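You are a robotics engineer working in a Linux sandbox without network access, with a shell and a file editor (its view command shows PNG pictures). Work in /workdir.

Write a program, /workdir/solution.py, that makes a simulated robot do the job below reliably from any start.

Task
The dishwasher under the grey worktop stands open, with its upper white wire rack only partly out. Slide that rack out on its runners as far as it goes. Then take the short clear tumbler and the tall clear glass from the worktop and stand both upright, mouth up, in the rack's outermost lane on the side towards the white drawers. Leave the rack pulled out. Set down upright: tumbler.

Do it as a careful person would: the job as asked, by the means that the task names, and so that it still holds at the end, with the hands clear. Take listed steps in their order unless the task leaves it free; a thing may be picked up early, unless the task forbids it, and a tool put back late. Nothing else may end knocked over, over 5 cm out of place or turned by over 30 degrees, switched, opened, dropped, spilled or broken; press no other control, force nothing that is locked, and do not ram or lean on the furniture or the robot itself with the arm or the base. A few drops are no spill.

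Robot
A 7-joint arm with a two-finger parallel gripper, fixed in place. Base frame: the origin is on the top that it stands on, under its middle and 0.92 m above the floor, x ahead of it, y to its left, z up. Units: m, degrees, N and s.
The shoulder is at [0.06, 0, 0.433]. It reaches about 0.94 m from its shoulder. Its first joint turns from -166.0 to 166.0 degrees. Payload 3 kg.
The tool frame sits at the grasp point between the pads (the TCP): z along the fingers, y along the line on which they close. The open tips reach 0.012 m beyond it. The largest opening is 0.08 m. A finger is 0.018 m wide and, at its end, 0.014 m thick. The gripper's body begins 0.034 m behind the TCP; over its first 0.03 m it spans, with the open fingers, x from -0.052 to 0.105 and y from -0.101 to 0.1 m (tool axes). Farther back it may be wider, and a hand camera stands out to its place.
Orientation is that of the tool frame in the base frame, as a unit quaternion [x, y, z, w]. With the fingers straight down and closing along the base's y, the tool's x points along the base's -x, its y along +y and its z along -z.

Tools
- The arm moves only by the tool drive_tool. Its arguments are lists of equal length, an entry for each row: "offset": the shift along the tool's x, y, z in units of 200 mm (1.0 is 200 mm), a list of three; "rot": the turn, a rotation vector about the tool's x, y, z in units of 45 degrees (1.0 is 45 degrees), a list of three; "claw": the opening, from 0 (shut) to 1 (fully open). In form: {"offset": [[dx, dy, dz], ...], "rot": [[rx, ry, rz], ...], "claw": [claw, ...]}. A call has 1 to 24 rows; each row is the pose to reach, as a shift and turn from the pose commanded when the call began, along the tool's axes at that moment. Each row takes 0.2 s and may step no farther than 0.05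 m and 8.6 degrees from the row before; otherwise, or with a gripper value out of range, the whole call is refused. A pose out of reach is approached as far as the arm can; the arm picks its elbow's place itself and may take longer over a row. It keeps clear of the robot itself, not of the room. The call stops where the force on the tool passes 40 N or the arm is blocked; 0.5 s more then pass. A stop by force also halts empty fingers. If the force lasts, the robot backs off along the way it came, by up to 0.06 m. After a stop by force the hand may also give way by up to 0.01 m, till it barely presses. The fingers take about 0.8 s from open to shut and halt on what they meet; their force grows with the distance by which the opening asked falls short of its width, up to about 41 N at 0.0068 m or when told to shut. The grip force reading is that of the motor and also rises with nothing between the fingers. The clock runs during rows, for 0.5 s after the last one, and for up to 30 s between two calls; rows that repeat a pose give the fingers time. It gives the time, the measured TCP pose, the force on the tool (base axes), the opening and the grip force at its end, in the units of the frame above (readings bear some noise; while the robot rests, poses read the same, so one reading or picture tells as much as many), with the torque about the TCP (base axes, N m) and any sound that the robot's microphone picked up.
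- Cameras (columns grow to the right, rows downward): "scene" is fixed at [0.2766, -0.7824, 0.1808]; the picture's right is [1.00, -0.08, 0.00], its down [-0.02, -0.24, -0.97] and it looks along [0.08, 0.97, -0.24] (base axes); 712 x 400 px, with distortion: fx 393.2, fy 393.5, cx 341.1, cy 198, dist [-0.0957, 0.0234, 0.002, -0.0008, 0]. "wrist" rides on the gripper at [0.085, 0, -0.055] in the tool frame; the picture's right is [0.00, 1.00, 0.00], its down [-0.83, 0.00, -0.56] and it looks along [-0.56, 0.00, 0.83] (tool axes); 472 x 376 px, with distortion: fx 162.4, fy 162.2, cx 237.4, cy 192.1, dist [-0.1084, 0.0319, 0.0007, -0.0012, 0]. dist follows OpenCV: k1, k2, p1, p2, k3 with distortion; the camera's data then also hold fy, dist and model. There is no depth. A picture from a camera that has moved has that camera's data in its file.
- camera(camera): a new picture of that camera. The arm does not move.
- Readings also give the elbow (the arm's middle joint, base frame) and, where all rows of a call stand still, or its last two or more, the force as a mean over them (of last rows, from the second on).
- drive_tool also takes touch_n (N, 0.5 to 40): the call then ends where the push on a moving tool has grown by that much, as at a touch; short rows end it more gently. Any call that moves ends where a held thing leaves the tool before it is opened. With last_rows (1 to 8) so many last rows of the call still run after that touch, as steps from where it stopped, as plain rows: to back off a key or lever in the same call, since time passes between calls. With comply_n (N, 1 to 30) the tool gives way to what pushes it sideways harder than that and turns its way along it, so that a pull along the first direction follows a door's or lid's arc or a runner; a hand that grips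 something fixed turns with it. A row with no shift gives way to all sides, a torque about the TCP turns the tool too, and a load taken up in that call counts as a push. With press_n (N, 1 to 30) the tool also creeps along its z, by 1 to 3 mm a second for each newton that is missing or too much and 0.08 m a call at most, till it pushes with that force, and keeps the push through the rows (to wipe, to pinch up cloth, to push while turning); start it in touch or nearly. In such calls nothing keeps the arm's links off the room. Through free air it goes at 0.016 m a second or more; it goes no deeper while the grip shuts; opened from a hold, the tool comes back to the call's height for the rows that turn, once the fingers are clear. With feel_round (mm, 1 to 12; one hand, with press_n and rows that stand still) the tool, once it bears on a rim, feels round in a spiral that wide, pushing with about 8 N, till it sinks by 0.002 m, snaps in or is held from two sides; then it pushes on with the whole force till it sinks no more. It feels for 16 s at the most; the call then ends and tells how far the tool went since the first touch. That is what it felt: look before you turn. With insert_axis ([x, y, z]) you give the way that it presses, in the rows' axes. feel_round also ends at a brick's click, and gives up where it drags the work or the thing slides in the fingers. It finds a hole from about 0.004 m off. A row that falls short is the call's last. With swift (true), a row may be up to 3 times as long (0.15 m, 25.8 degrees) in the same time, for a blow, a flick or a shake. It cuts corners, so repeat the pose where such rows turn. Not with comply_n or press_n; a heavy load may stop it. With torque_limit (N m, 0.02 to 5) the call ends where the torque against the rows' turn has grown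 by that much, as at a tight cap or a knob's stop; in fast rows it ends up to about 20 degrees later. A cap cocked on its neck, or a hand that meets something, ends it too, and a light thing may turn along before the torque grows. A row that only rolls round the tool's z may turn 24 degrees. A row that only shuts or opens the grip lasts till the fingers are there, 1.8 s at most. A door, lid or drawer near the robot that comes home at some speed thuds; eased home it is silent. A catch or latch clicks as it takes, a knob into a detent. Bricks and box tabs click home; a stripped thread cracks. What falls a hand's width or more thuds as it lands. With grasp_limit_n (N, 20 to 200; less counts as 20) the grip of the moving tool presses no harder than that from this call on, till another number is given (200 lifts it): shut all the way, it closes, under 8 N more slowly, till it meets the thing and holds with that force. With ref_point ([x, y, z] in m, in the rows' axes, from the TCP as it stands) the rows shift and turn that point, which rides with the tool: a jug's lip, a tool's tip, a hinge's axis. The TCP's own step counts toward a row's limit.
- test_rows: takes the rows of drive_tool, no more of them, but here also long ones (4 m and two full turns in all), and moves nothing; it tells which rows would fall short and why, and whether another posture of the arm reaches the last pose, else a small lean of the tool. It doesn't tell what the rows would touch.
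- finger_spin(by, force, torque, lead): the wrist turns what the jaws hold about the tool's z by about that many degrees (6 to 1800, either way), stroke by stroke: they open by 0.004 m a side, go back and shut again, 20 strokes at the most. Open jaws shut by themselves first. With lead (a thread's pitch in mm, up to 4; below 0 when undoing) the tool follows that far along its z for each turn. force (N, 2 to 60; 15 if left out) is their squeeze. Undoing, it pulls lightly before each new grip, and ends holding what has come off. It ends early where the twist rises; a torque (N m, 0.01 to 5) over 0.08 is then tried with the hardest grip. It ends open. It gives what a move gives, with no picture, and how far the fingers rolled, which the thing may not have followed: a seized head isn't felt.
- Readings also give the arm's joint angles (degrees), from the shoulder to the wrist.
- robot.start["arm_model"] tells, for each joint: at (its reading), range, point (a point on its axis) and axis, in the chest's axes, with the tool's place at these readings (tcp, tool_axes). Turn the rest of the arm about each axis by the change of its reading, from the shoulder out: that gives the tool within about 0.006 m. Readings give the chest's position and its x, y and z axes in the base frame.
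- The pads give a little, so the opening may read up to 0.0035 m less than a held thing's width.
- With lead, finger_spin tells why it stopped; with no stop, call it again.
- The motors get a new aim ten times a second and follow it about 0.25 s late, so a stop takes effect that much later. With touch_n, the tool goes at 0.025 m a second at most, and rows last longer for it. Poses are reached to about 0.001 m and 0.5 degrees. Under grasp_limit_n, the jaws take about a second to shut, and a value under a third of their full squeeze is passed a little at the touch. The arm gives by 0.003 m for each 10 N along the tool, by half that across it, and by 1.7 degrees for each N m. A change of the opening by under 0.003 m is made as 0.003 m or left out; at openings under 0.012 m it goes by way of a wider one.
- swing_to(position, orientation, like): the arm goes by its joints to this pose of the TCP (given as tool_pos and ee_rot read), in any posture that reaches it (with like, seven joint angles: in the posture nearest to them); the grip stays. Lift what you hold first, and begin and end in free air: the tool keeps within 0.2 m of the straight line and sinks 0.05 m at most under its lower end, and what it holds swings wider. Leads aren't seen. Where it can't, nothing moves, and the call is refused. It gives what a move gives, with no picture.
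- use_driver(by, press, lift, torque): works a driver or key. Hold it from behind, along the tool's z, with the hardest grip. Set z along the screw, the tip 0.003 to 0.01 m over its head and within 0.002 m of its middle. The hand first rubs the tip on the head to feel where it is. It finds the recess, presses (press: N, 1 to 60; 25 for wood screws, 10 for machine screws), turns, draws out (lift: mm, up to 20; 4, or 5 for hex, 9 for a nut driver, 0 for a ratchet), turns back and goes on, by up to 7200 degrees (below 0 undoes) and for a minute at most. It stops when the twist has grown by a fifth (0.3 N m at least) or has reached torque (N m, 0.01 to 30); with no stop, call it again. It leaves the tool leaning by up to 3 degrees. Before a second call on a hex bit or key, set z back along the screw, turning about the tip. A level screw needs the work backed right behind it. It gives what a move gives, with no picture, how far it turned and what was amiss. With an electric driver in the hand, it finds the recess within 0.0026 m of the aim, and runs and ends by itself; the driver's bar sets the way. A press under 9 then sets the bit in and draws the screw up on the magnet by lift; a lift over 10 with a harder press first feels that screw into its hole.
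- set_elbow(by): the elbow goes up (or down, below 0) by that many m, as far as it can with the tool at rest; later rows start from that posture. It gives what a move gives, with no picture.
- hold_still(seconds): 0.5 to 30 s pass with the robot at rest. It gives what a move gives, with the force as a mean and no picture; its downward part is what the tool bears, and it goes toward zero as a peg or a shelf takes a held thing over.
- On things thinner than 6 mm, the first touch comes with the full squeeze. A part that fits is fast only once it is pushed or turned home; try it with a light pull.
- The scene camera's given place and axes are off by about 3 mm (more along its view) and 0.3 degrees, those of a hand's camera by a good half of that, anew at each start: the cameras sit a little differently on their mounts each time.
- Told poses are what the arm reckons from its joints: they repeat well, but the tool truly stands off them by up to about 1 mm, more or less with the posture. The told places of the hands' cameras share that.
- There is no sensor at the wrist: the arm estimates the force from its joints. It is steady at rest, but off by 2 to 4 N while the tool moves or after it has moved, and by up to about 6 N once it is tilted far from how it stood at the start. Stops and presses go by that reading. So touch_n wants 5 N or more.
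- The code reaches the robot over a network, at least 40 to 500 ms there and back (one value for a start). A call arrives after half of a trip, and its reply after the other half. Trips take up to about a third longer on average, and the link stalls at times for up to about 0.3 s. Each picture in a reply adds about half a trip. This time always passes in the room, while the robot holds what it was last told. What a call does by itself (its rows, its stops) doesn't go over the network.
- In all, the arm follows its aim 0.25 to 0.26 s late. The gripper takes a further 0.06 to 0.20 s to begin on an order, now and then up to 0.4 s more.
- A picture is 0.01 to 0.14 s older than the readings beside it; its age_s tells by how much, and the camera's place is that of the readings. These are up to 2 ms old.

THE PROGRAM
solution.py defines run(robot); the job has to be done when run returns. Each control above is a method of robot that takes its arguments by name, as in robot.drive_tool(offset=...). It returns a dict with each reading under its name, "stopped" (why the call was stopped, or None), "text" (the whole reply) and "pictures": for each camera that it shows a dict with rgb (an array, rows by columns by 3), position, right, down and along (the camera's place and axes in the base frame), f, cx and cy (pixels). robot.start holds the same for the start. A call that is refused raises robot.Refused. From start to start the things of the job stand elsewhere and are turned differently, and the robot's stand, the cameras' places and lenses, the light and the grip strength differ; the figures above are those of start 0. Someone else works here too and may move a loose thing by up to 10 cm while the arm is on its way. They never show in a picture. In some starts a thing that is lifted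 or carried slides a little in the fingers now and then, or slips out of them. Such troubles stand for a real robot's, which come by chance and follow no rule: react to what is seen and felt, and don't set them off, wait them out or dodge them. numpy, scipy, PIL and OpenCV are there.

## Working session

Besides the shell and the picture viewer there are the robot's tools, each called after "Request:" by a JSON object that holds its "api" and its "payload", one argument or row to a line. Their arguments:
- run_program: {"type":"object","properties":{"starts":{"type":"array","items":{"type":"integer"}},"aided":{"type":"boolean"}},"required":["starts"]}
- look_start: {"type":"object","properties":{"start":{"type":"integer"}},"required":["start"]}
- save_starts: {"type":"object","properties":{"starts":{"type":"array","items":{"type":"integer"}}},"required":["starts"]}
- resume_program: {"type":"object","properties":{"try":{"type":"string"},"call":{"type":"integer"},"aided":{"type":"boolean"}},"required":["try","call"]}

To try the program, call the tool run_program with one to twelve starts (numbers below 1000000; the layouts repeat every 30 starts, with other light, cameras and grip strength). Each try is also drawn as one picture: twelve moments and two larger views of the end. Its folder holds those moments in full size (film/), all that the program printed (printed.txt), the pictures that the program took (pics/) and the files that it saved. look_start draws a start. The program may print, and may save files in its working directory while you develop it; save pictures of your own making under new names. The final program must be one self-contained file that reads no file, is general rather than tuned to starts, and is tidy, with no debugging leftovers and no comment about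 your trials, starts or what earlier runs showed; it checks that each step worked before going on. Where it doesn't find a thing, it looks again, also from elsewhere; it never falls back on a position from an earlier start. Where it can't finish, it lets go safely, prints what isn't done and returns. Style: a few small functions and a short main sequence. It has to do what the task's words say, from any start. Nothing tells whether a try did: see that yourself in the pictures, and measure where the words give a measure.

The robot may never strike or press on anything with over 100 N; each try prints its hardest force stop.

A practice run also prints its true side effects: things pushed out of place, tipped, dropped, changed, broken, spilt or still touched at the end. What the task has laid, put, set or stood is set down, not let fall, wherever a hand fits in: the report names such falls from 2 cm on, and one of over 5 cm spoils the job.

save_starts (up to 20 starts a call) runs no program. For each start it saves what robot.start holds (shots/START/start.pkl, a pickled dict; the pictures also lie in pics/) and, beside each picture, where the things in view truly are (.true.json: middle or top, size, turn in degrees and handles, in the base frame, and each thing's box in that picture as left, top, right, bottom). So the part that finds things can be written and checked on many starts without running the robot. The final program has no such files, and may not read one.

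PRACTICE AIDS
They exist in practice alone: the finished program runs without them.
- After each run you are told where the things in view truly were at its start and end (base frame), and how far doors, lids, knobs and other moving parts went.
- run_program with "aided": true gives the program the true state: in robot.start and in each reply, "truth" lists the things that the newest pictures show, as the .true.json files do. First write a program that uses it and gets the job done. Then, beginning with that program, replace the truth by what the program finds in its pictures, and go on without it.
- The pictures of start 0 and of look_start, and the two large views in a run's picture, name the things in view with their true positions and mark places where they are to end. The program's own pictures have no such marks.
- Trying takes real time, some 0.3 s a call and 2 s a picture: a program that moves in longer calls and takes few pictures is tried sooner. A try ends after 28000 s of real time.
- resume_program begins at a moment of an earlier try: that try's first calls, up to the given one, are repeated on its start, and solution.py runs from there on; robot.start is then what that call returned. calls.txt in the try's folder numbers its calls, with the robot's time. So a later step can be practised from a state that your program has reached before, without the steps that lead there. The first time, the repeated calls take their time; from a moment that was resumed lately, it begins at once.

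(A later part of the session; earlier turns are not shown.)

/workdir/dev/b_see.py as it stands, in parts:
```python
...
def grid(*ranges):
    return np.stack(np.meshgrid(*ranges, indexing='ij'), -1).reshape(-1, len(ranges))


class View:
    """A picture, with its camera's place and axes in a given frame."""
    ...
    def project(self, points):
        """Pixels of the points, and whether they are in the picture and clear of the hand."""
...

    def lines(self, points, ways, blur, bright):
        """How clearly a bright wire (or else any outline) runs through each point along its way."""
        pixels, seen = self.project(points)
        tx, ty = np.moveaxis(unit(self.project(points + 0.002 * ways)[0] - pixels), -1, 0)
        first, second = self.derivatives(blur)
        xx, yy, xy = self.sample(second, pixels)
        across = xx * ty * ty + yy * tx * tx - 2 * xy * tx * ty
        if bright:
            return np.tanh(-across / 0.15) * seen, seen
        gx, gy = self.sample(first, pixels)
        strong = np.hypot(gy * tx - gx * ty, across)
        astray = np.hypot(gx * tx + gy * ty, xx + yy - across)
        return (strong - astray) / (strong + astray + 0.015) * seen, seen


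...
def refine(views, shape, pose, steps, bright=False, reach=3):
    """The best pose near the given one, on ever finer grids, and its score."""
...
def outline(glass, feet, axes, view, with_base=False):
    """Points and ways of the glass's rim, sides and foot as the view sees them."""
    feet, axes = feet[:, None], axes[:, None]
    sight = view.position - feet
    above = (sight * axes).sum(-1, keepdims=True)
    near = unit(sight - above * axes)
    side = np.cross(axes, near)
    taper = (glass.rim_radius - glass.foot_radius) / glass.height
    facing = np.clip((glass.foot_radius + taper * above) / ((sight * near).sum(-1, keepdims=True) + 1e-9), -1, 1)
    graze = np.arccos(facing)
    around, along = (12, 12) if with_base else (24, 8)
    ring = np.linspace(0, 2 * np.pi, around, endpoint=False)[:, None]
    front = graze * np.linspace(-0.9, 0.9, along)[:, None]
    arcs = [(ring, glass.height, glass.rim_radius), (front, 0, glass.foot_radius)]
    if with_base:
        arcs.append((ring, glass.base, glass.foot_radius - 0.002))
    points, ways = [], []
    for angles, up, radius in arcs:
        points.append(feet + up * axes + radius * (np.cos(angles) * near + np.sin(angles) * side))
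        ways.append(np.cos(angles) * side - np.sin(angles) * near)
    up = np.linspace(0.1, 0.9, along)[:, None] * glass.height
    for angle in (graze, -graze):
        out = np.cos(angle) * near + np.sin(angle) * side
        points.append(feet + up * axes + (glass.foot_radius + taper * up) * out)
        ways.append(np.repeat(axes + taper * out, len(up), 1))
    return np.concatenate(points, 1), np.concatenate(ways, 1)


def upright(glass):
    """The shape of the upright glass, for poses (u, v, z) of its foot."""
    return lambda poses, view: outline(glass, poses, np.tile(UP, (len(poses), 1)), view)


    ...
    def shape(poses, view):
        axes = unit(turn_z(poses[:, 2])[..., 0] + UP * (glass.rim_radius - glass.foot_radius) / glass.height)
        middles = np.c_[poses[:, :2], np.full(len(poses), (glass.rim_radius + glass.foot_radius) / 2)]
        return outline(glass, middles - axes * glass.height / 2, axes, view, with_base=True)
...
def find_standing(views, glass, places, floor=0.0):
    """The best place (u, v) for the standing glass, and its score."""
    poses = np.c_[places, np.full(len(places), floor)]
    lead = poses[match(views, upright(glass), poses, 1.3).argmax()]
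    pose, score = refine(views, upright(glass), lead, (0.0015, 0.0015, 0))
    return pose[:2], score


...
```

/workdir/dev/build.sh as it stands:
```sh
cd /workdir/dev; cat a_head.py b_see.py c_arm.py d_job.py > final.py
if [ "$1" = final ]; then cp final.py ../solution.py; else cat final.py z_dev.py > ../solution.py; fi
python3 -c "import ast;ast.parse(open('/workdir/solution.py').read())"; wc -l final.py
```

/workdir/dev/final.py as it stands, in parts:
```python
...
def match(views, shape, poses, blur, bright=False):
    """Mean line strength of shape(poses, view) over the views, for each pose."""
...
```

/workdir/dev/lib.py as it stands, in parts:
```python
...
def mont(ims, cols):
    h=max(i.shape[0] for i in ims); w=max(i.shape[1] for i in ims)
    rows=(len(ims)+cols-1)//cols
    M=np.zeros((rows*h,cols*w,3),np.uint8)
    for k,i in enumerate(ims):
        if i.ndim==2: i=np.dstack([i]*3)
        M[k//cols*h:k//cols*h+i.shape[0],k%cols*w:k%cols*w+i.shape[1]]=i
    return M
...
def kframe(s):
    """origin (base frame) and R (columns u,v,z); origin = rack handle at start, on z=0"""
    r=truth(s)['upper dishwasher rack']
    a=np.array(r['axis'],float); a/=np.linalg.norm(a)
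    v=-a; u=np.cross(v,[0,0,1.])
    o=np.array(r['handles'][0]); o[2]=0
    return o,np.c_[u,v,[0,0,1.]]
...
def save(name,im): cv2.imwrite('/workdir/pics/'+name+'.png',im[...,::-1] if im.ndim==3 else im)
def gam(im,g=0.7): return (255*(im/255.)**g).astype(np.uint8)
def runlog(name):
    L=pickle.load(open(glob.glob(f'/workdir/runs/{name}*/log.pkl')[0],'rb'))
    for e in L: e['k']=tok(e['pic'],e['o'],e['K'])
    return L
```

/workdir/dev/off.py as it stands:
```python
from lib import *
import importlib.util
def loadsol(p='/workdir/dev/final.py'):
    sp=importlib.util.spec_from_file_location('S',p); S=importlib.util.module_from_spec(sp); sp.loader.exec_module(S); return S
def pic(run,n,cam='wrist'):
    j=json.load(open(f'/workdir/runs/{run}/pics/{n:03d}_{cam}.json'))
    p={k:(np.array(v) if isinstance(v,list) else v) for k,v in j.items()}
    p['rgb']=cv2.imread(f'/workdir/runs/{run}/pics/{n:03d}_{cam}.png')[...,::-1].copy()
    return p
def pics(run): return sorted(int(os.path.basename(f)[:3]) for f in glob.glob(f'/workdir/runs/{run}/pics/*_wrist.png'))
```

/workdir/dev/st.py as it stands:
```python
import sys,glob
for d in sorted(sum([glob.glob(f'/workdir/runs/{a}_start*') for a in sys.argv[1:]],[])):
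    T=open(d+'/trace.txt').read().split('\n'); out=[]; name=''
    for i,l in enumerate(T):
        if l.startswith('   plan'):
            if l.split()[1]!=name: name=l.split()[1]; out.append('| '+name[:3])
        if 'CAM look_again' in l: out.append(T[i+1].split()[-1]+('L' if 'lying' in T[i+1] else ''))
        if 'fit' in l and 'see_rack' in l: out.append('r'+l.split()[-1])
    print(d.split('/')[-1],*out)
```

View /workdir/pics/f121.png

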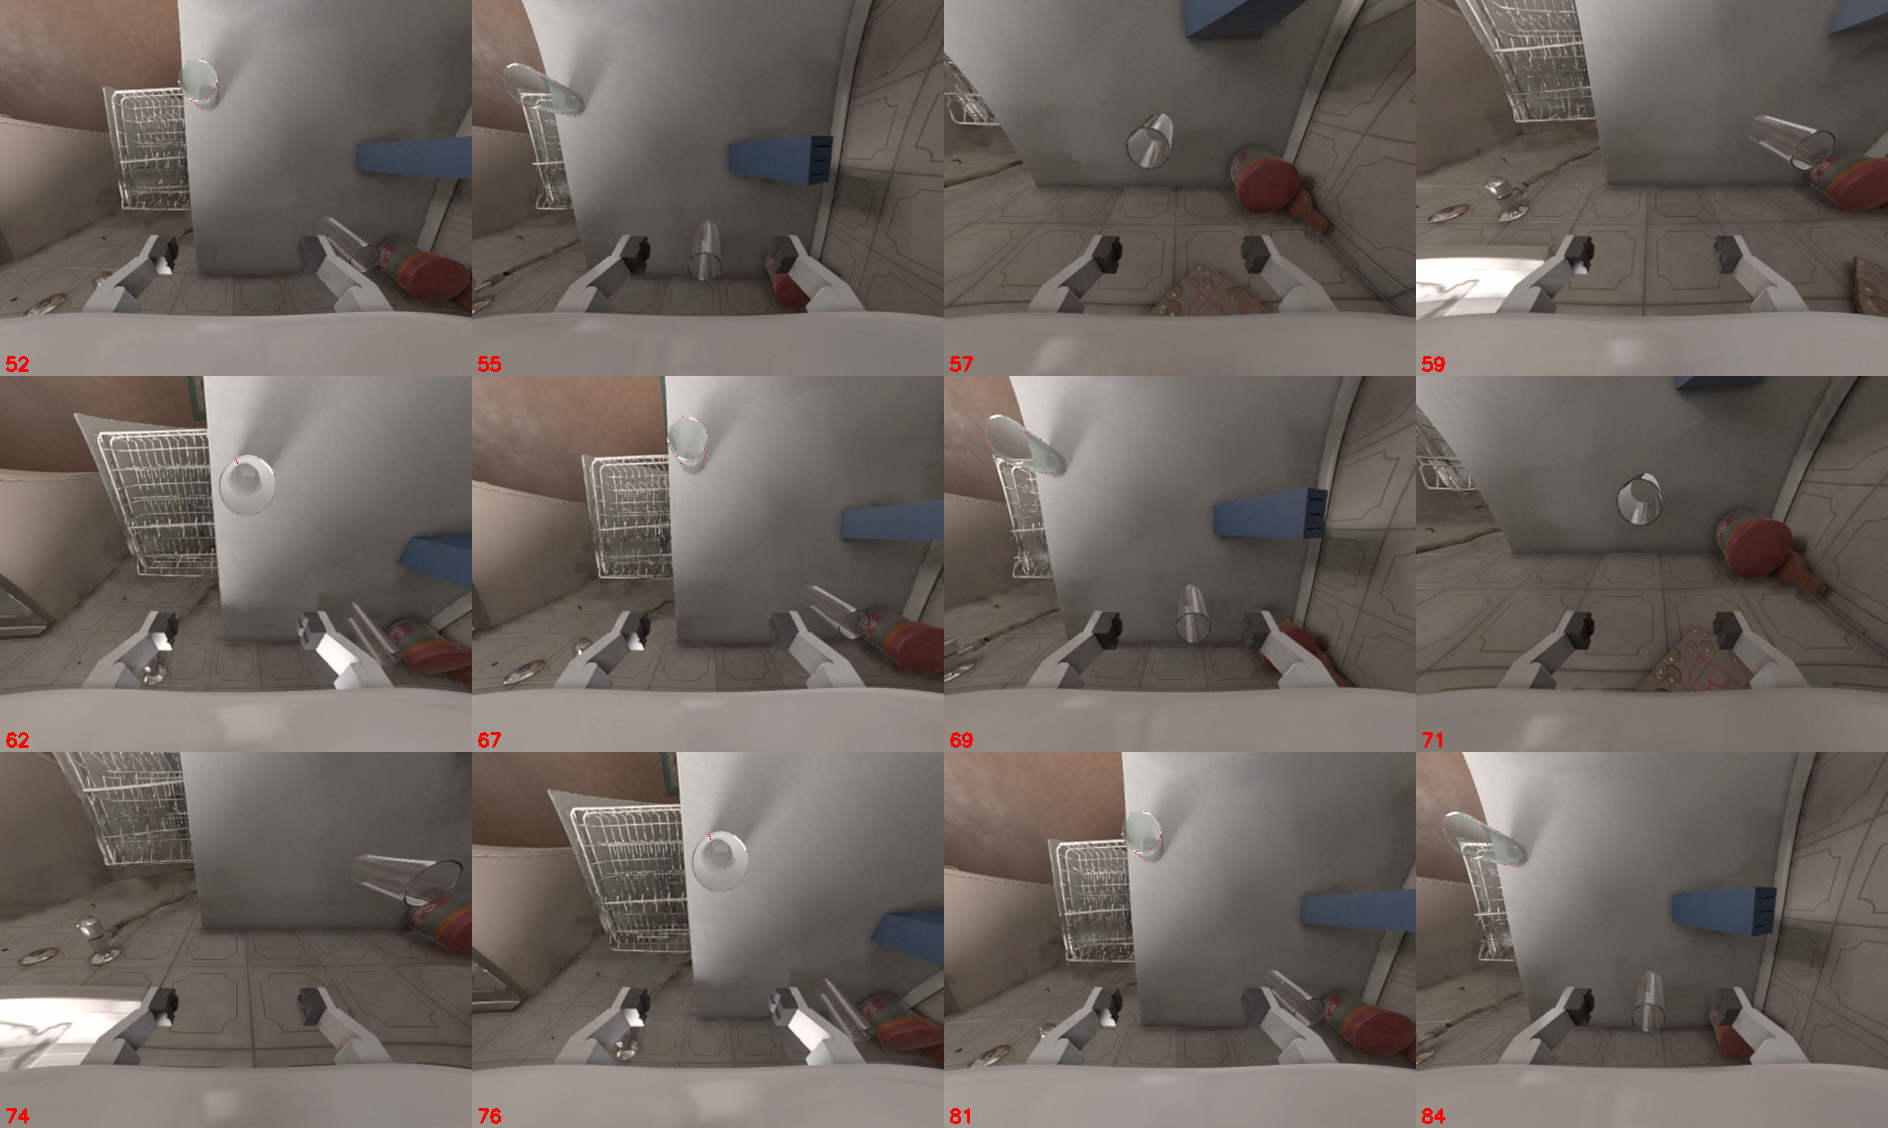

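```bash
cd /workdir/dev; python3 st.py 017 020; cat z_dev.py; python3 - <<'EOF'
from off import *
L=runlog('020_start31'); e=L[10]; print({k:type(v) for k,v in e.items()}); print([x.get('who') or x.get('tag') for x in L])
EOF
```

```text
017_start0 r0.63 r0.68 | tum 0.52 0.57 0.46 0.48 | tal 0.63 0.66
017_start12 r0.55 r0.59 | tum 0.5 0.58 0.44 0.41 | tal 0.56 0.56
017_start13 r0.69 r0.65 | tum 0.48 0.5 | tal 0.69 0.65 0.64
017_start14 r0.62 r0.67 | tum 0.47 0.56 | tal 0.56 0.64
017_start15 r0.64 r0.62 | tum 0.44 0.39 | tal 0.57 0.6
017_start2 r0.66 r0.72 | tum 0.5 0.51 | tal 0.68 0.65
017_start3 r0.68 r0.72 | tum 0.56 0.5 0.55 0.52 | tal 0.61 0.63 0.59
017_start5 r0.66 r0.7 | tum 0.45 0.56 0.52 0.53 | tal 0.73 0.65 0.61
017_start6 r0.71 r0.71 | tum 0.49 0.56 | tal 0.71 0.67
017_start7 r0.64 r0.69 | tum 0.53 0.57 | tal 0.74 0.71
017_start8 r0.55 r0.59 | tum 0.45 0.45 | tal 0.64 0.62 0.61
017_start9 r0.61 r0.67 | tum 0.44 0.5 | tal 0.63 0.62
020_start31 r0.64 r0.7 | tum 0.3 0.25 0.28 0.28 0.32 0.58 r0.7 | tal 0.68 0.66 r0.65
020_start40 r0.66 r0.75 | tum 0.52 0.5 r0.74 | tal 0.58 0.54 r0.69
020_start41 r0.67 r0.72 | tum 0.47 0.5 r0.71 | tal 0.72 0.7 r0.66
020_start44 r0.65 r0.71 | tum 0.43 0.5 r0.73 | tal 0.57 0.61 r0.66
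020_start46 r0.74 r0.75 | tum 0.39 0.57 r0.74 | tal 0.7 0.69 r0.72
020_start48 r0.66 r0.67 | tum 0.66 0.63 r0.68 | tal 0.7 0.69 r0.62
020_start49 r0.57 r0.54 | tum 0.46 0.54 r0.52 | tal 0.47 0.52 r0.52
020_start51 r0.67 r0.52 | tum 0.56 0.51 r0.49 | tal 0.56 0.51 0.44 r0.47
020_start56 r0.64 r0.69 | tum 0.54 0.47 r0.69 | tal 0.65 0.6 r0.66
020_start57 r0.56 r0.59 | tum 0.56 0.58 r0.59 | tal 0.65 0.67 r0.56
020_start58 r0.66 r0.62 | tum 0.54 0.57 0.55 0.59 r0.66 | tal 0.56 0.63 r0.59
020_start59 r0.69 r0.74 | tum 0.53 0.55 r0.73 | tal 0.56 0.59 r0.71


import pickle, sys, traceback
_run = run
class _Spy:
    def __init__(s, robot):
        s.r, s.start, s.Refused, s.log, s.f, s.arm = robot, robot.start, robot.Refused, [], open('trace.txt', 'w'), None
        s.n = 0
    def __getattr__(s, name):
        def call(**kw):
            r = getattr(s.r, name)(**kw); a = _ARMS[-1]; s.n += 1
            st = [f.name for f in traceback.extract_stack() if f.name not in ('_run_code', '_run_module_as_main', 'call', 'drive', 'try_move', 'run', 'move', '<module>', 'stow')]
            tag = '>'.join(st[-2:])
            if name == 'camera':
                s.log.append(dict(tag=tag, n=s.n, cam=kw['camera'], pic=dict(r['pictures'][kw['camera']]), truth=r.get('truth'), pose=(a.place, a.attitude), o=a.origin, K=a.axes, hold=a.hold and (a.hold.glass.name, a.hold.foot, a.hold.lean)))
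                print(s.n, 'CAM', tag, file=s.f, flush=True)
            elif name == 'test_rows': print(s.n, 'TEST', r['text'][:60], file=s.f, flush=True)
            elif 'tool_pos' in r:
                x = ''
                if a.hold:
                    A = Rotation.from_quat(r['ee_rot']).as_matrix()
                    for t in r.get('truth') or []:
                        if a.hold.glass.name in t['name'] and 'centre' in t:
                            x = 'inhand %s tilt %s' % (((np.array(t['centre']) - r['tool_pos']) @ A * 1e3).round(1), t.get('tilt'))
                print(s.n, tag, 't', r['time_s'], ((r['tool_pos'] - a.origin) @ a.axes).round(4), 'F', (r['wrist_force'] @ a.axes).round(1), 'w', r['grip_width'], r['gripper_force'], np.round(r['joint angles']).astype(int), x, (r['stopped'] or '')[:70], *[l[-90:] for l in r['text'].split('\n') if 'sound' in l.lower() or 'heard' in l.lower() or 'short by' in l], file=s.f, flush=True)
            return r
        return call
_ARMS = []
_init = Arm.__init__
def _init2(self, robot):
    _init(self, robot); _ARMS.append(self)
Arm.__init__ = _init2
_refine = refine
def refine(views, shape, pose, steps, bright=False, reach=3):
    r = _refine(views, shape, pose, steps, bright, reach)
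    st = [f.name for f in traceback.extract_stack()]
    if 'search_rack' not in st: print('   fit', st[-3], st[-2], r[0].round(4), round(float(r[1]), 2), file=_SPY[-1].f, flush=True)
    return r
_SPY = []
_plan = plan_grip
def plan_grip(worktop, glass, *a):
    r = _plan(worktop, glass, *a)
    print('   plan', glass.name, worktop.glasses[glass].round(3), 'lean', r[2].lean, 'hd', round(np.degrees(np.arctan2(-r[1][0, 1], r[1][1, 1]))), 'gap', round(gap(r[0], r[1], HAND, worktop.obstacles(glass)), 3), file=_SPY[-1].f, flush=True)
    return r
def run(robot):
    np.set_printoptions(precision=4, suppress=True, linewidth=200)
    spy = _Spy(robot); _SPY.append(spy)
    try: _run(spy)
    finally: pickle.dump(spy.log, open('log.pkl', 'wb'))
{'tag': <class 'str'>, 'n': <class 'int'>, 'cam': <class 'str'>, 'pic': <class 'dict'>, 'truth': <class 'list'>, 'pose': <class 'tuple'>, 'o': <class 'numpy.ndarray'>, 'K': <class 'numpy.ndarray'>, 'hold': <class 'NoneType'>, 'k': <class 'dict'>}
['find_rack>look', 'find_rack>look', 'see_rack>look', 'see_rack>look', 'look_into_lane>look', 'look_into_lane>look', 'survey>look', 'survey>look', 'survey>look', 'survey>look', 'look_again>look', 'survey>look', 'survey>look', 'survey>look', 'survey>look', 'look_again>look', 'survey>look', 'survey>look', 'survey>look', 'survey>look', 'look_again>look', 'survey>look', 'survey>look', 'survey>look', 'survey>look', 'look_again>look', 'survey>look', 'survey>look', 'survey>look', 'survey>look', 'look_again>look', 'look_again>look', 'slid>look', 'slid>look', 'slid>look', 'look_into_lane>look', 'look_into_lane>look', 'see_rack>look', 'look_again>look', 'look_again>look', 'slid>look', 'slid>look', 'slid>look', 'look_into_lane>look', 'look_into_lane>look', 'see_rack>look']
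```

```bash
cd /workdir/dev; cp final.py final_v1.py; python3 - <<'EOF'
p='b_see.py'; s=open(p).read()
print(s[s.index('    def lines('):s.index('def refine(')])
EOF
python3 - <<'EOF'
from off import *
S=loadsol()
o,R=kframe(104)
T=(np.array([0.393, 0.007,0])-o)@R; print(T)
ims=[]
for n in pics('022_start104'):
    if not 50<n<100: continue
    p=pic('022_start104',n)
    V=S.View(p,True,o,R)
    pl=T[:2]+S.grid(*[np.arange(-0.012,0.013,0.004)]*2)
    pose,sc=S.find_standing([V],S.TUMBLER,pl)
    pl=T[:2]+S.grid(*[np.arange(-0.13,0.13,0.004)]*2); pl=pl[pl[:,1]>0.11]
    pose2,sc2=S.find_standing([V],S.TUMBLER,pl)
    P,W=S.upright(S.TUMBLER)(T[None],V); px,seen=V.project(P[0])
    print(n,V.position,V.axes[2],'near',pose-T[:2],round(sc,2),'any',pose2-T[:2],round(sc2,2),seen.mean().round(2))
    im=gam(p['rgb']).copy()
    for q in px[::3]: cv2.circle(im,tuple(int(x) for x in q),0,(255,0,0),-1)
    cv2.putText(im,str(n),(5,370),0,0.6,(255,0,0),2)
    ims.append(im)
save('f104',mont(ims[3:15],4))
EOF
```

```text
    def lines(self, points, ways, blur, bright):
        """How clearly a bright wire (or else any outline) runs through each point along its way."""
        pixels, seen = self.project(points)
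        tx, ty = np.moveaxis(unit(self.project(points + 0.002 * ways)[0] - pixels), -1, 0)
        first, second = self.derivatives(blur)
        xx, yy, xy = self.sample(second, pixels)
        across = xx * ty * ty + yy * tx * tx - 2 * xy * tx * ty
        if bright:
            return np.tanh(-across / 0.15) * seen, seen
        gx, gy = self.sample(first, pixels)
        strong = np.hypot(gy * tx - gx * ty, across)
        astray = np.hypot(gx * tx + gy * ty, xx + yy - across)
        return (strong - astray) / (strong + astray + 0.015) * seen, seen


def match(views, shape, poses, blur, bright=False):
    """Mean line strength of shape(poses, view) over the views, for each pose."""
    scores = []
    for part in np.array_split(poses, len(poses) // 1000 + 1):
        total = count = 0
        for view in views:
            strength, seen = view.lines(*shape(part, view), blur, bright)
            total, count = total + strength.mean(1), count + seen.mean(1)
        scores.append(total / np.maximum(count, 0.5 * len(views)))
    return np.concatenate(scores)



[0.049 0.209 0.   ]
53 [-0.0082  0.4764  0.4022] [ 0.2437  0.0042 -0.9698] near [ 0.0032 -0.0044] 0.29 any [ 0.0031 -0.0043] 0.29 1.0
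55 [0.1155 0.52   0.3746] [ 0.5645  0.0012 -0.8255] near [ 0.0015 -0.0029] 0.48 any [ 0.0013 -0.0024] 0.48 0.52
58 [0.1162 0.2186 0.3738] [ 0.5643  0.0002 -0.8256] near [0.0019 0.0011] 0.37 any [0.0019 0.001 ] 0.37 0.88
60 [-0.0307  0.2068  0.3054] [ 0.5649  0.0006 -0.8251] near [ 0.0011 -0.0024] 0.4 any [ 0.0011 -0.0028] 0.4 1.0
65 [-0.0342  0.2079  0.1952] [ 0.5541 -0.0073 -0.8325] near [ 0.0097 -0.0012] 0.05 any [-0.0513 -0.0291] 0.37 1.0
68 [-0.0493  0.177   0.3044] [ 0.5645  0.0011 -0.8254] near [-0.0026 -0.0011] 0.09 any [-0.1155  0.0099] 0.27 1.0
73 [0.021  0.1906 0.4009] [ 0.2402 -0.0052 -0.9707] near [-0.0042 -0.0161] 0.05 any [-0.0775 -0.0413] 0.4 1.0
76 [0.021  0.4471 0.4013] [ 0.2454 -0.002  -0.9694] near [-0.0127 -0.0137] 0.17 any [-0.0793 -0.045 ] 0.46 1.0
78 [0.1462 0.4889 0.3742] [ 0.5612  0.0063 -0.8276] near [-0.0044  0.013 ] 0.07 any [ 0.1007 -0.0763] 0.23 0.38
81 [0.1471 0.1889 0.3748] [ 0.5657  0.001  -0.8246] near [ 0.012  -0.0078] 0.04 any [ 0.0213 -0.0565] 0.14 0.71
83 [-0.052   0.1606  0.3048] [ 0.565  -0.0039 -0.8252] near [-0.0007 -0.0029] 0.07 any [-0.0763 -0.0443] 0.33 1.0
88 [-0.1129  0.1649  0.1945] [ 0.558  -0.001  -0.8299] near [-0.0107 -0.0111] 0.11 any [-0.0748 -0.042 ] 0.37 0.75
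95 [-0.1108  0.1678  0.1703] [ 0.5585  0.0015 -0.8296] near [-0.0061 -0.0048] 0.12 any [-0.0083 -0.0207] 0.19 0.62
97 [-0.1034  0.0083  0.1698] [ 0.5587  0.0015 -0.8294] near [-0.0025 -0.0007] 0.12 any [ 0.0578 -0.0253] 0.12 0.79
99 [-0.1035 -0.0612  0.1701] [ 0.5587  0.0013 -0.8294] near [ 0.0065 -0.0167] 0.07 any [ 0.045  -0.0851] 0.17 0.4
```

View /workdir/pics/f104.png

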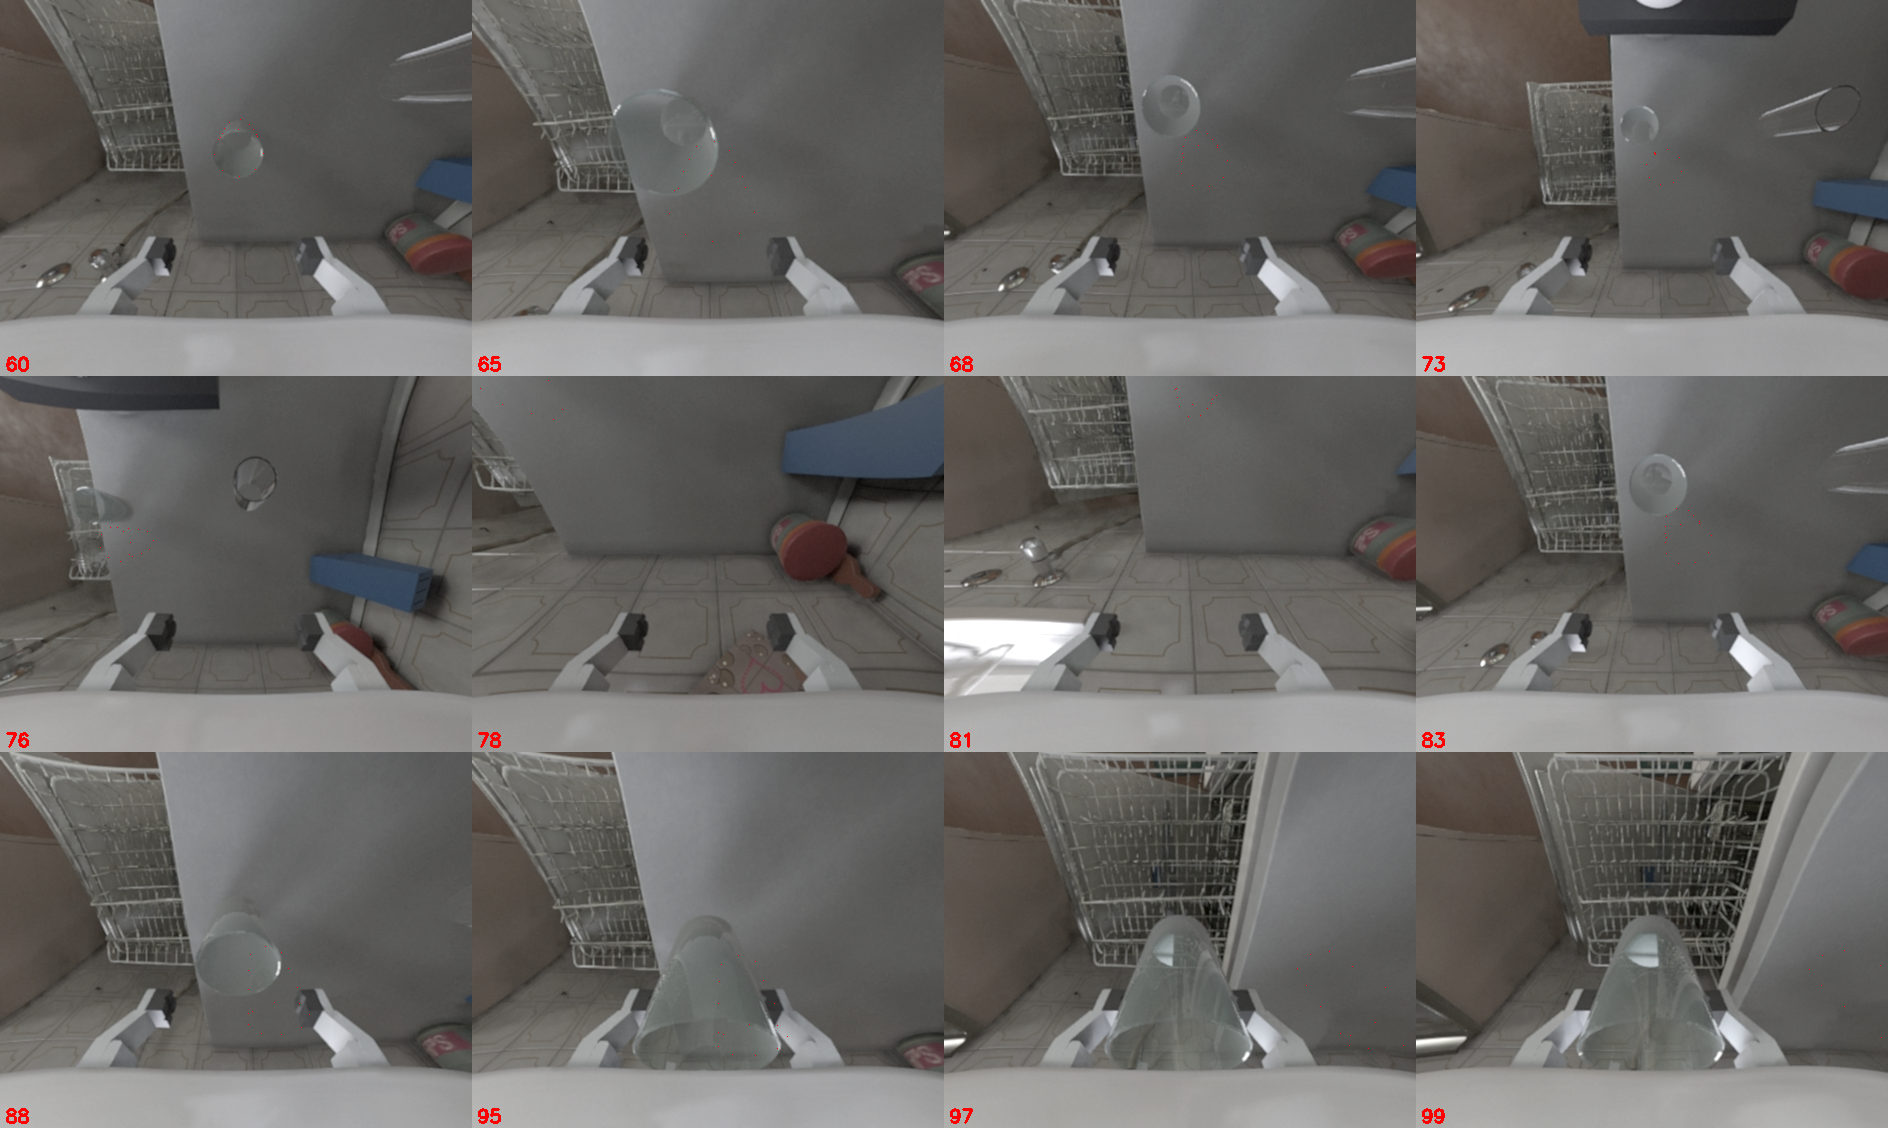

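```bash
cd /workdir/dev; python3 - <<'EOF'
p='b_see.py'; s=open(p).read()
s=s.replace('''        """How clearly a bright wire (or else any outline) runs through each point along its way."""
        pixels, seen = self.project(points)
''','''        """How clearly a bright wire (or else any outline) runs through each point along its way.

        Also gives how much each point counts: the length of its way, if it is seen.
        """
        pixels, seen = self.project(points)
        weight = seen * np.linalg.norm(ways, axis=-1)
''')
s=s.replace("return np.tanh(-across / 0.15) * seen, seen","return np.tanh(-across / 0.15) * weight, weight")
s=s.replace("return (strong - astray) / (strong + astray + 0.015) * seen, seen","return (strong - astray) / (strong + astray + 0.015) * weight, weight")
s=s.replace('''            strength, seen = view.lines(*shape(part, view), blur, bright)
            total, count = total + strength.mean(1), count + seen.mean(1)''','''            strength, weight = view.lines(*shape(part, view), blur, bright)
            total, count = total + strength.mean(1), count + weight.mean(1)''')
s=s.replace('''    graze = np.arccos(facing)
''','''    graze = np.arccos(facing)
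    shown = np.minimum(graze / 0.8, 1)           # seen from straight above, a glass shows only its rim
''')
s=s.replace('''    arcs = [(ring, glass.height, glass.rim_radius), (front, 0, glass.foot_radius)]
    if with_base:
        arcs.append((ring, glass.base, glass.foot_radius - 0.002))
    points, ways = [], []
    for angles, up, radius in arcs:
        points.append(feet + up * axes + radius * (np.cos(angles) * near + np.sin(angles) * side))
        ways.append(np.cos(angles) * side - np.sin(angles) * near)
''','''    arcs = [(ring, glass.height, glass.rim_radius, 1), (front, 0, glass.foot_radius, shown)]
    if with_base:
        arcs.append((ring, glass.base, glass.foot_radius - 0.002, 1))
    points, ways = [], []
    for angles, up, radius, weight in arcs:
        points.append(feet + up * axes + radius * (np.cos(angles) * near + np.sin(angles) * side))
        ways.append(weight * (np.cos(angles) * side - np.sin(angles) * near))
''')
s=s.replace("ways.append(np.repeat(axes + taper * out, len(up), 1))","ways.append(np.repeat(shown * (axes + taper * out), len(up), 1))")
open(p,'w').write(s)
EOF
sh build.sh final; cat > cmp.py <<'EOF'
from off import *
from multiprocessing import Pool
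cv2.setNumThreads(1)
A,B=loadsol('final_v1.py'),loadsol('final.py')
def ev(S,p,o,R,name,T,other=None):
    g=S.TUMBLER if 'tumb' in name else S.TALL
    V=S.View(p,True,o,R)
    pl=T[:2]+S.grid(*[np.arange(-0.13,0.13,0.004)]*2)+0.001; pl=pl[(pl[:,1]>0.11)&(pl[:,0]<0.335)]
    if other is not None: pl=pl[np.linalg.norm(pl-other[:2],axis=1)>0.055]
    pose,sc=S.find_standing([V],g,pl)
    far=pl[np.linalg.norm(pl-T[:2],axis=1)>0.04]
    return np.linalg.norm(pose-T[:2])*1e3,sc,S.find_standing([V],g,far)[1]
def job(d):
    out=[]
    for e in runlog(os.path.basename(d)+'/'[:0]) if False else pickle.load(open(d+'/log.pkl','rb')):
        if not e['tag'].startswith('look_again') and not e['tag'].startswith('look_at'): continue
        G={t['name']:((np.array(t['centre'])-e['o'])@e['K'],t.get('tilt')) for t in e['truth'] or [] if ('tumbler' in t['name'] or 'tall glass' in t['name']) and 'centre' in t and 'goal' not in t['name']}
        for name,(T,tilt) in G.items():
            if T[2]<0.045 or np.linalg.norm(T[:2]-e['pose'][0][:2])>0.13: continue
            other=[x[0] for k,x in G.items() if k!=name]; other=other[0] if other else None
            V=A.View(e['pic'],True,e['o'],e['K'])
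            out.append((os.path.basename(d),e['n'],name[:7],np.linalg.norm(V.position[:2]-T[:2]),V.position[2],*ev(A,e['pic'],e['o'],e['K'],name,T,other),*ev(B,e['pic'],e['o'],e['K'],name,T,other)))
    return out
if __name__=='__main__':
    ds=[d for d in sorted(glob.glob('/workdir/runs/01[6-9]_*')+glob.glob('/workdir/runs/02[01]_*')) if os.path.exists(d+'/log.pkl')]
    with Pool(8) as P: res=sum(P.map(job,ds),[])
    for run,s,ns,T in (('022_start121',121,(62,76,91,105,120),[0.315,-0.048,0]),('022_start104',104,(65,68,83,88),[0.393-0.077,0.007-0.043,0])):
        o,R=kframe(s); T=(np.array(T)-o)@R
        for n in ns:
            p=pic(run,n); V=A.View(p,True,o,R)
            res.append((run,n,'plain t',np.linalg.norm(V.position[:2]-T[:2]),V.position[2],*ev(A,p,o,R,'tumb',T),*ev(B,p,o,R,'tumb',T)))
    X=np.array([r[3:] for r in res],float)
    for r in res:
        if r[3]<0.06 or r[8]>7 or r[10]>0.3: print(*r[:3],'d %.3f h %.2f | old err %.1f sc %.2f false %.2f | new err %.1f sc %.2f false %.2f'%r[3:])
    print(len(res)); print('old',np.percentile(X[:,2:5],[0,5,50,95,100],axis=0).T.round(2)); print('new',np.percentile(X[:,5:8],[0,5,50,95,100],axis=0).T.round(2))
EOF
nproc; time python3 cmp.py
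```

```text
862 final.py
2
016_start16 20 tall gl d 0.162 h 0.14 | old err 37.3 sc 0.18 false 0.14 | new err 37.3 sc 0.18 false 0.14
017_start12 53 tall gl d 0.211 h 0.19 | old err 44.5 sc 0.36 false 0.36 | new err 44.5 sc 0.36 false 0.36
017_start12 61 tall gl d 0.188 h 0.21 | old err 36.4 sc 0.18 false 0.18 | new err 36.4 sc 0.18 false 0.18
017_start12 95 tall gl d 0.089 h 0.30 | old err 4.2 sc 0.56 false 0.30 | new err 4.2 sc 0.56 false 0.30
017_start13 52 tall gl d 0.202 h 0.19 | old err 17.3 sc 0.35 false 0.26 | new err 17.3 sc 0.35 false 0.26
017_start15 83 tall gl d 0.085 h 0.31 | old err 1.6 sc 0.57 false 0.30 | new err 1.6 sc 0.57 false 0.30
017_start2 49 plain t d 0.088 h 0.19 | old err 3.5 sc 0.51 false 0.32 | new err 3.5 sc 0.51 false 0.32
017_start2 91 tall gl d 0.088 h 0.24 | old err 2.3 sc 0.65 false 0.37 | new err 2.3 sc 0.65 false 0.37
017_start3 48 plain t d 0.084 h 0.30 | old err 3.3 sc 0.56 false 0.30 | new err 3.3 sc 0.56 false 0.30
017_start3 117 tall gl d 0.087 h 0.30 | old err 3.6 sc 0.63 false 0.31 | new err 3.6 sc 0.63 false 0.31
017_start5 91 tall gl d 0.054 h 0.30 | old err 1.9 sc 0.73 false 0.24 | new err 1.9 sc 0.73 false 0.24
017_start6 90 tall gl d 0.085 h 0.24 | old err 2.6 sc 0.68 false 0.32 | new err 2.6 sc 0.68 false 0.32
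019_start12 52 plain t d 0.024 h 0.28 | old err 129.4 sc 0.39 false 0.39 | new err 2.5 sc 0.52 false 0.39
019_start12 54 plain t d 0.040 h 0.28 | old err 114.3 sc 0.33 false 0.33 | new err 2.6 sc 0.58 false 0.33
019_start12 56 plain t d 0.068 h 0.29 | old err 130.2 sc 0.39 false 0.39 | new err 130.2 sc 0.39 false 0.39
019_start12 87 tall gl d 0.210 h 0.19 | old err 46.5 sc 0.42 false 0.42 | new err 46.5 sc 0.42 false 0.42
019_start12 94 tall gl d 0.189 h 0.18 | old err 6.1 sc 0.32 false 0.32 | new err 6.1 sc 0.32 false 0.32
019_start20 114 plain t d 0.027 h 0.28 | old err 64.8 sc 0.34 false 0.34 | new err 3.9 sc 0.63 false 0.28
019_start20 116 plain t d 0.049 h 0.28 | old err 4.9 sc 0.55 false 0.28 | new err 4.4 sc 0.56 false 0.21
019_start22 53 plain t d 0.025 h 0.28 | old err 69.0 sc 0.49 false 0.49 | new err 2.1 sc 0.59 false 0.18
019_start22 55 plain t d 0.054 h 0.28 | old err 4.4 sc 0.46 false 0.15 | new err 4.2 sc 0.44 false 0.14
019_start22 71 plain t d 0.007 h 0.28 | old err 50.6 sc 0.28 false 0.28 | new err 2.9 sc 0.59 false 0.17
019_start22 75 plain t d 0.037 h 0.28 | old err 8.6 sc 0.33 false 0.18 | new err 2.2 sc 0.43 false 0.17
019_start22 77 tall gl d 0.076 h 0.28 | old err 1.4 sc 0.54 false 0.34 | new err 1.4 sc 0.54 false 0.34
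019_start22 79 tall gl d 0.077 h 0.28 | old err 0.9 sc 0.49 false 0.32 | new err 0.9 sc 0.49 false 0.32
019_start22 127 tall gl d 0.086 h 0.31 | old err 3.0 sc 0.45 false 0.37 | new err 3.0 sc 0.45 false 0.37
019_start23 56 plain t d 0.027 h 0.28 | old err 67.2 sc 0.30 false 0.30 | new err 2.4 sc 0.65 false 0.21
019_start23 58 plain t d 0.050 h 0.28 | old err 2.3 sc 0.40 false 0.36 | new err 2.3 sc 0.43 false 0.25
020_start31 52 plain t d 0.027 h 0.30 | old err 0.5 sc 0.30 false 0.23 | new err 1.4 sc 0.71 false 0.21
020_start31 64 plain t d 0.026 h 0.30 | old err 63.4 sc 0.21 false 0.21 | new err 2.4 sc 0.71 false 0.20
020_start31 76 plain t d 0.025 h 0.30 | old err 0.5 sc 0.28 false 0.22 | new err 1.2 sc 0.73 false 0.21
020_start31 88 plain t d 0.027 h 0.30 | old err 1.1 sc 0.28 false 0.22 | new err 1.8 sc 0.72 false 0.21
020_start31 100 plain t d 0.025 h 0.30 | old err 1.1 sc 0.32 false 0.28 | new err 1.3 sc 0.73 false 0.21
020_start41 54 plain t d 0.090 h 0.19 | old err 3.3 sc 0.50 false 0.33 | new err 3.3 sc 0.50 false 0.33
020_start46 87 tall gl d 0.085 h 0.30 | old err 3.8 sc 0.70 false 0.31 | new err 3.8 sc 0.70 false 0.31
020_start51 54 plain t d 0.086 h 0.19 | old err 3.5 sc 0.51 false 0.39 | new err 3.5 sc 0.51 false 0.39
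020_start58 73 tall gl d 0.029 h 0.28 | old err 58.2 sc 0.36 false 0.36 | new err 6.0 sc 0.71 false 0.20
020_start58 75 tall gl d 0.070 h 0.28 | old err 7.0 sc 0.63 false 0.24 | new err 7.0 sc 0.63 false 0.24
020_start59 55 plain t d 0.087 h 0.19 | old err 0.6 sc 0.55 false 0.31 | new err 0.6 sc 0.55 false 0.31
022_start121 62 plain t d 0.027 h 0.31 | old err 68.2 sc 0.27 false 0.27 | new err 0.8 sc 0.66 false 0.23
022_start121 76 plain t d 0.028 h 0.31 | old err 67.0 sc 0.28 false 0.28 | new err 0.4 sc 0.65 false 0.26
022_start121 91 plain t d 0.025 h 0.31 | old err 13.0 sc 0.28 false 0.21 | new err 0.1 sc 0.68 false 0.21
022_start121 105 plain t d 0.028 h 0.30 | old err 67.7 sc 0.28 false 0.28 | new err 0.5 sc 0.66 false 0.27
022_start121 120 plain t d 0.028 h 0.30 | old err 67.0 sc 0.26 false 0.26 | new err 0.3 sc 0.66 false 0.24
022_start104 65 plain t d 0.042 h 0.20 | old err 29.2 sc 0.37 false 0.20 | new err 29.4 sc 0.41 false 0.20
022_start104 68 plain t d 0.024 h 0.30 | old err 66.2 sc 0.28 false 0.28 | new err 0.9 sc 0.62 false 0.27
022_start104 83 plain t d 0.025 h 0.30 | old err 1.6 sc 0.33 false 0.21 | new err 1.6 sc 0.64 false 0.22
215
old [[  0.25   0.8    3.    63.84 130.17]
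 [  0.18   0.28   0.52   0.69   0.77]
 [  0.13   0.15   0.24   0.35   0.49]]
new [[  0.14   0.59   2.74   6.06 130.17]
 [  0.18   0.38   0.55   0.71   0.77]
 [  0.13   0.16   0.23   0.32   0.42]]
real	0m15.240s
user	0m26.813s
sys	0m1.745s
```

```bash
cd /workdir/dev; cat > lanechk.py <<'EOF'
from off import *
A,B=loadsol('final_v1.py'),loadsol('final.py')
def chk(S,g,before,after):
    places=[S.LANE_U,g.lane_v]+S.grid(*[np.arange(-0.008,0.009,0.002)]*2)
    pl,sc=S.find_standing(after,g,places,S.RACK_FLOOR)
    return sc-S.match(before,S.upright(g),np.array([[*pl,S.RACK_FLOOR]]),1.0)[0], sc
rows=[]
for d in sorted(glob.glob('/workdir/runs/019_*')+glob.glob('/workdir/runs/020_*')):
    L=[e for e in pickle.load(open(d+'/log.pkl','rb')) if e['tag'].startswith('look_into_lane')]
    if len(L)!=6: continue
    r=[]
    for S in (A,B):
        V=[S.View(e['pic'],True,e['o'],e['K']) for e in L]
        r+=[chk(S,S.TUMBLER,V[:2],V[2:4])[0],chk(S,S.TALL,V[:2],V[4:])[0],chk(S,S.TALL,V[:2],V[2:4])[0]]
    rows.append(r); print(os.path.basename(d),np.round(r,2))
rows=np.array(rows); print(rows.min(0).round(2),rows.max(0).round(2))
EOF
python3 lanechk.py
```

```text
019_start12 [ 0.19  0.22  0.03  0.33  0.34 -0.02]
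019_start17 [0.25 0.34 0.06 0.32 0.5  0.1 ]
019_start20 [0.29 0.37 0.03 0.47 0.41 0.03]
019_start22 [0.45 0.27 0.05 0.51 0.3  0.02]
019_start23 [0.29 0.37 0.05 0.38 0.57 0.07]
019_start24 [0.22 0.32 0.09 0.29 0.41 0.06]
020_start31 [0.27 0.29 0.11 0.4  0.4  0.11]
020_start40 [0.26 0.37 0.03 0.38 0.45 0.06]
020_start41 [ 0.28  0.39 -0.    0.41  0.5  -0.01]
020_start44 [0.21 0.39 0.05 0.31 0.45 0.06]
020_start46 [0.32 0.45 0.04 0.36 0.47 0.05]
020_start48 [0.24 0.27 0.01 0.3  0.44 0.06]
020_start49 [0.3  0.36 0.03 0.49 0.48 0.04]
020_start51 [0.28 0.4  0.05 0.47 0.49 0.03]
020_start56 [0.25 0.32 0.04 0.31 0.44 0.06]
020_start57 [0.17 0.38 0.02 0.3  0.43 0.09]
020_start58 [0.34 0.37 0.08 0.37 0.43 0.07]
020_start59 [0.29 0.38 0.02 0.35 0.48 0.03]
[ 0.17  0.22 -0.    0.29  0.3  -0.02] [0.45 0.45 0.11 0.51 0.57 0.11]
```

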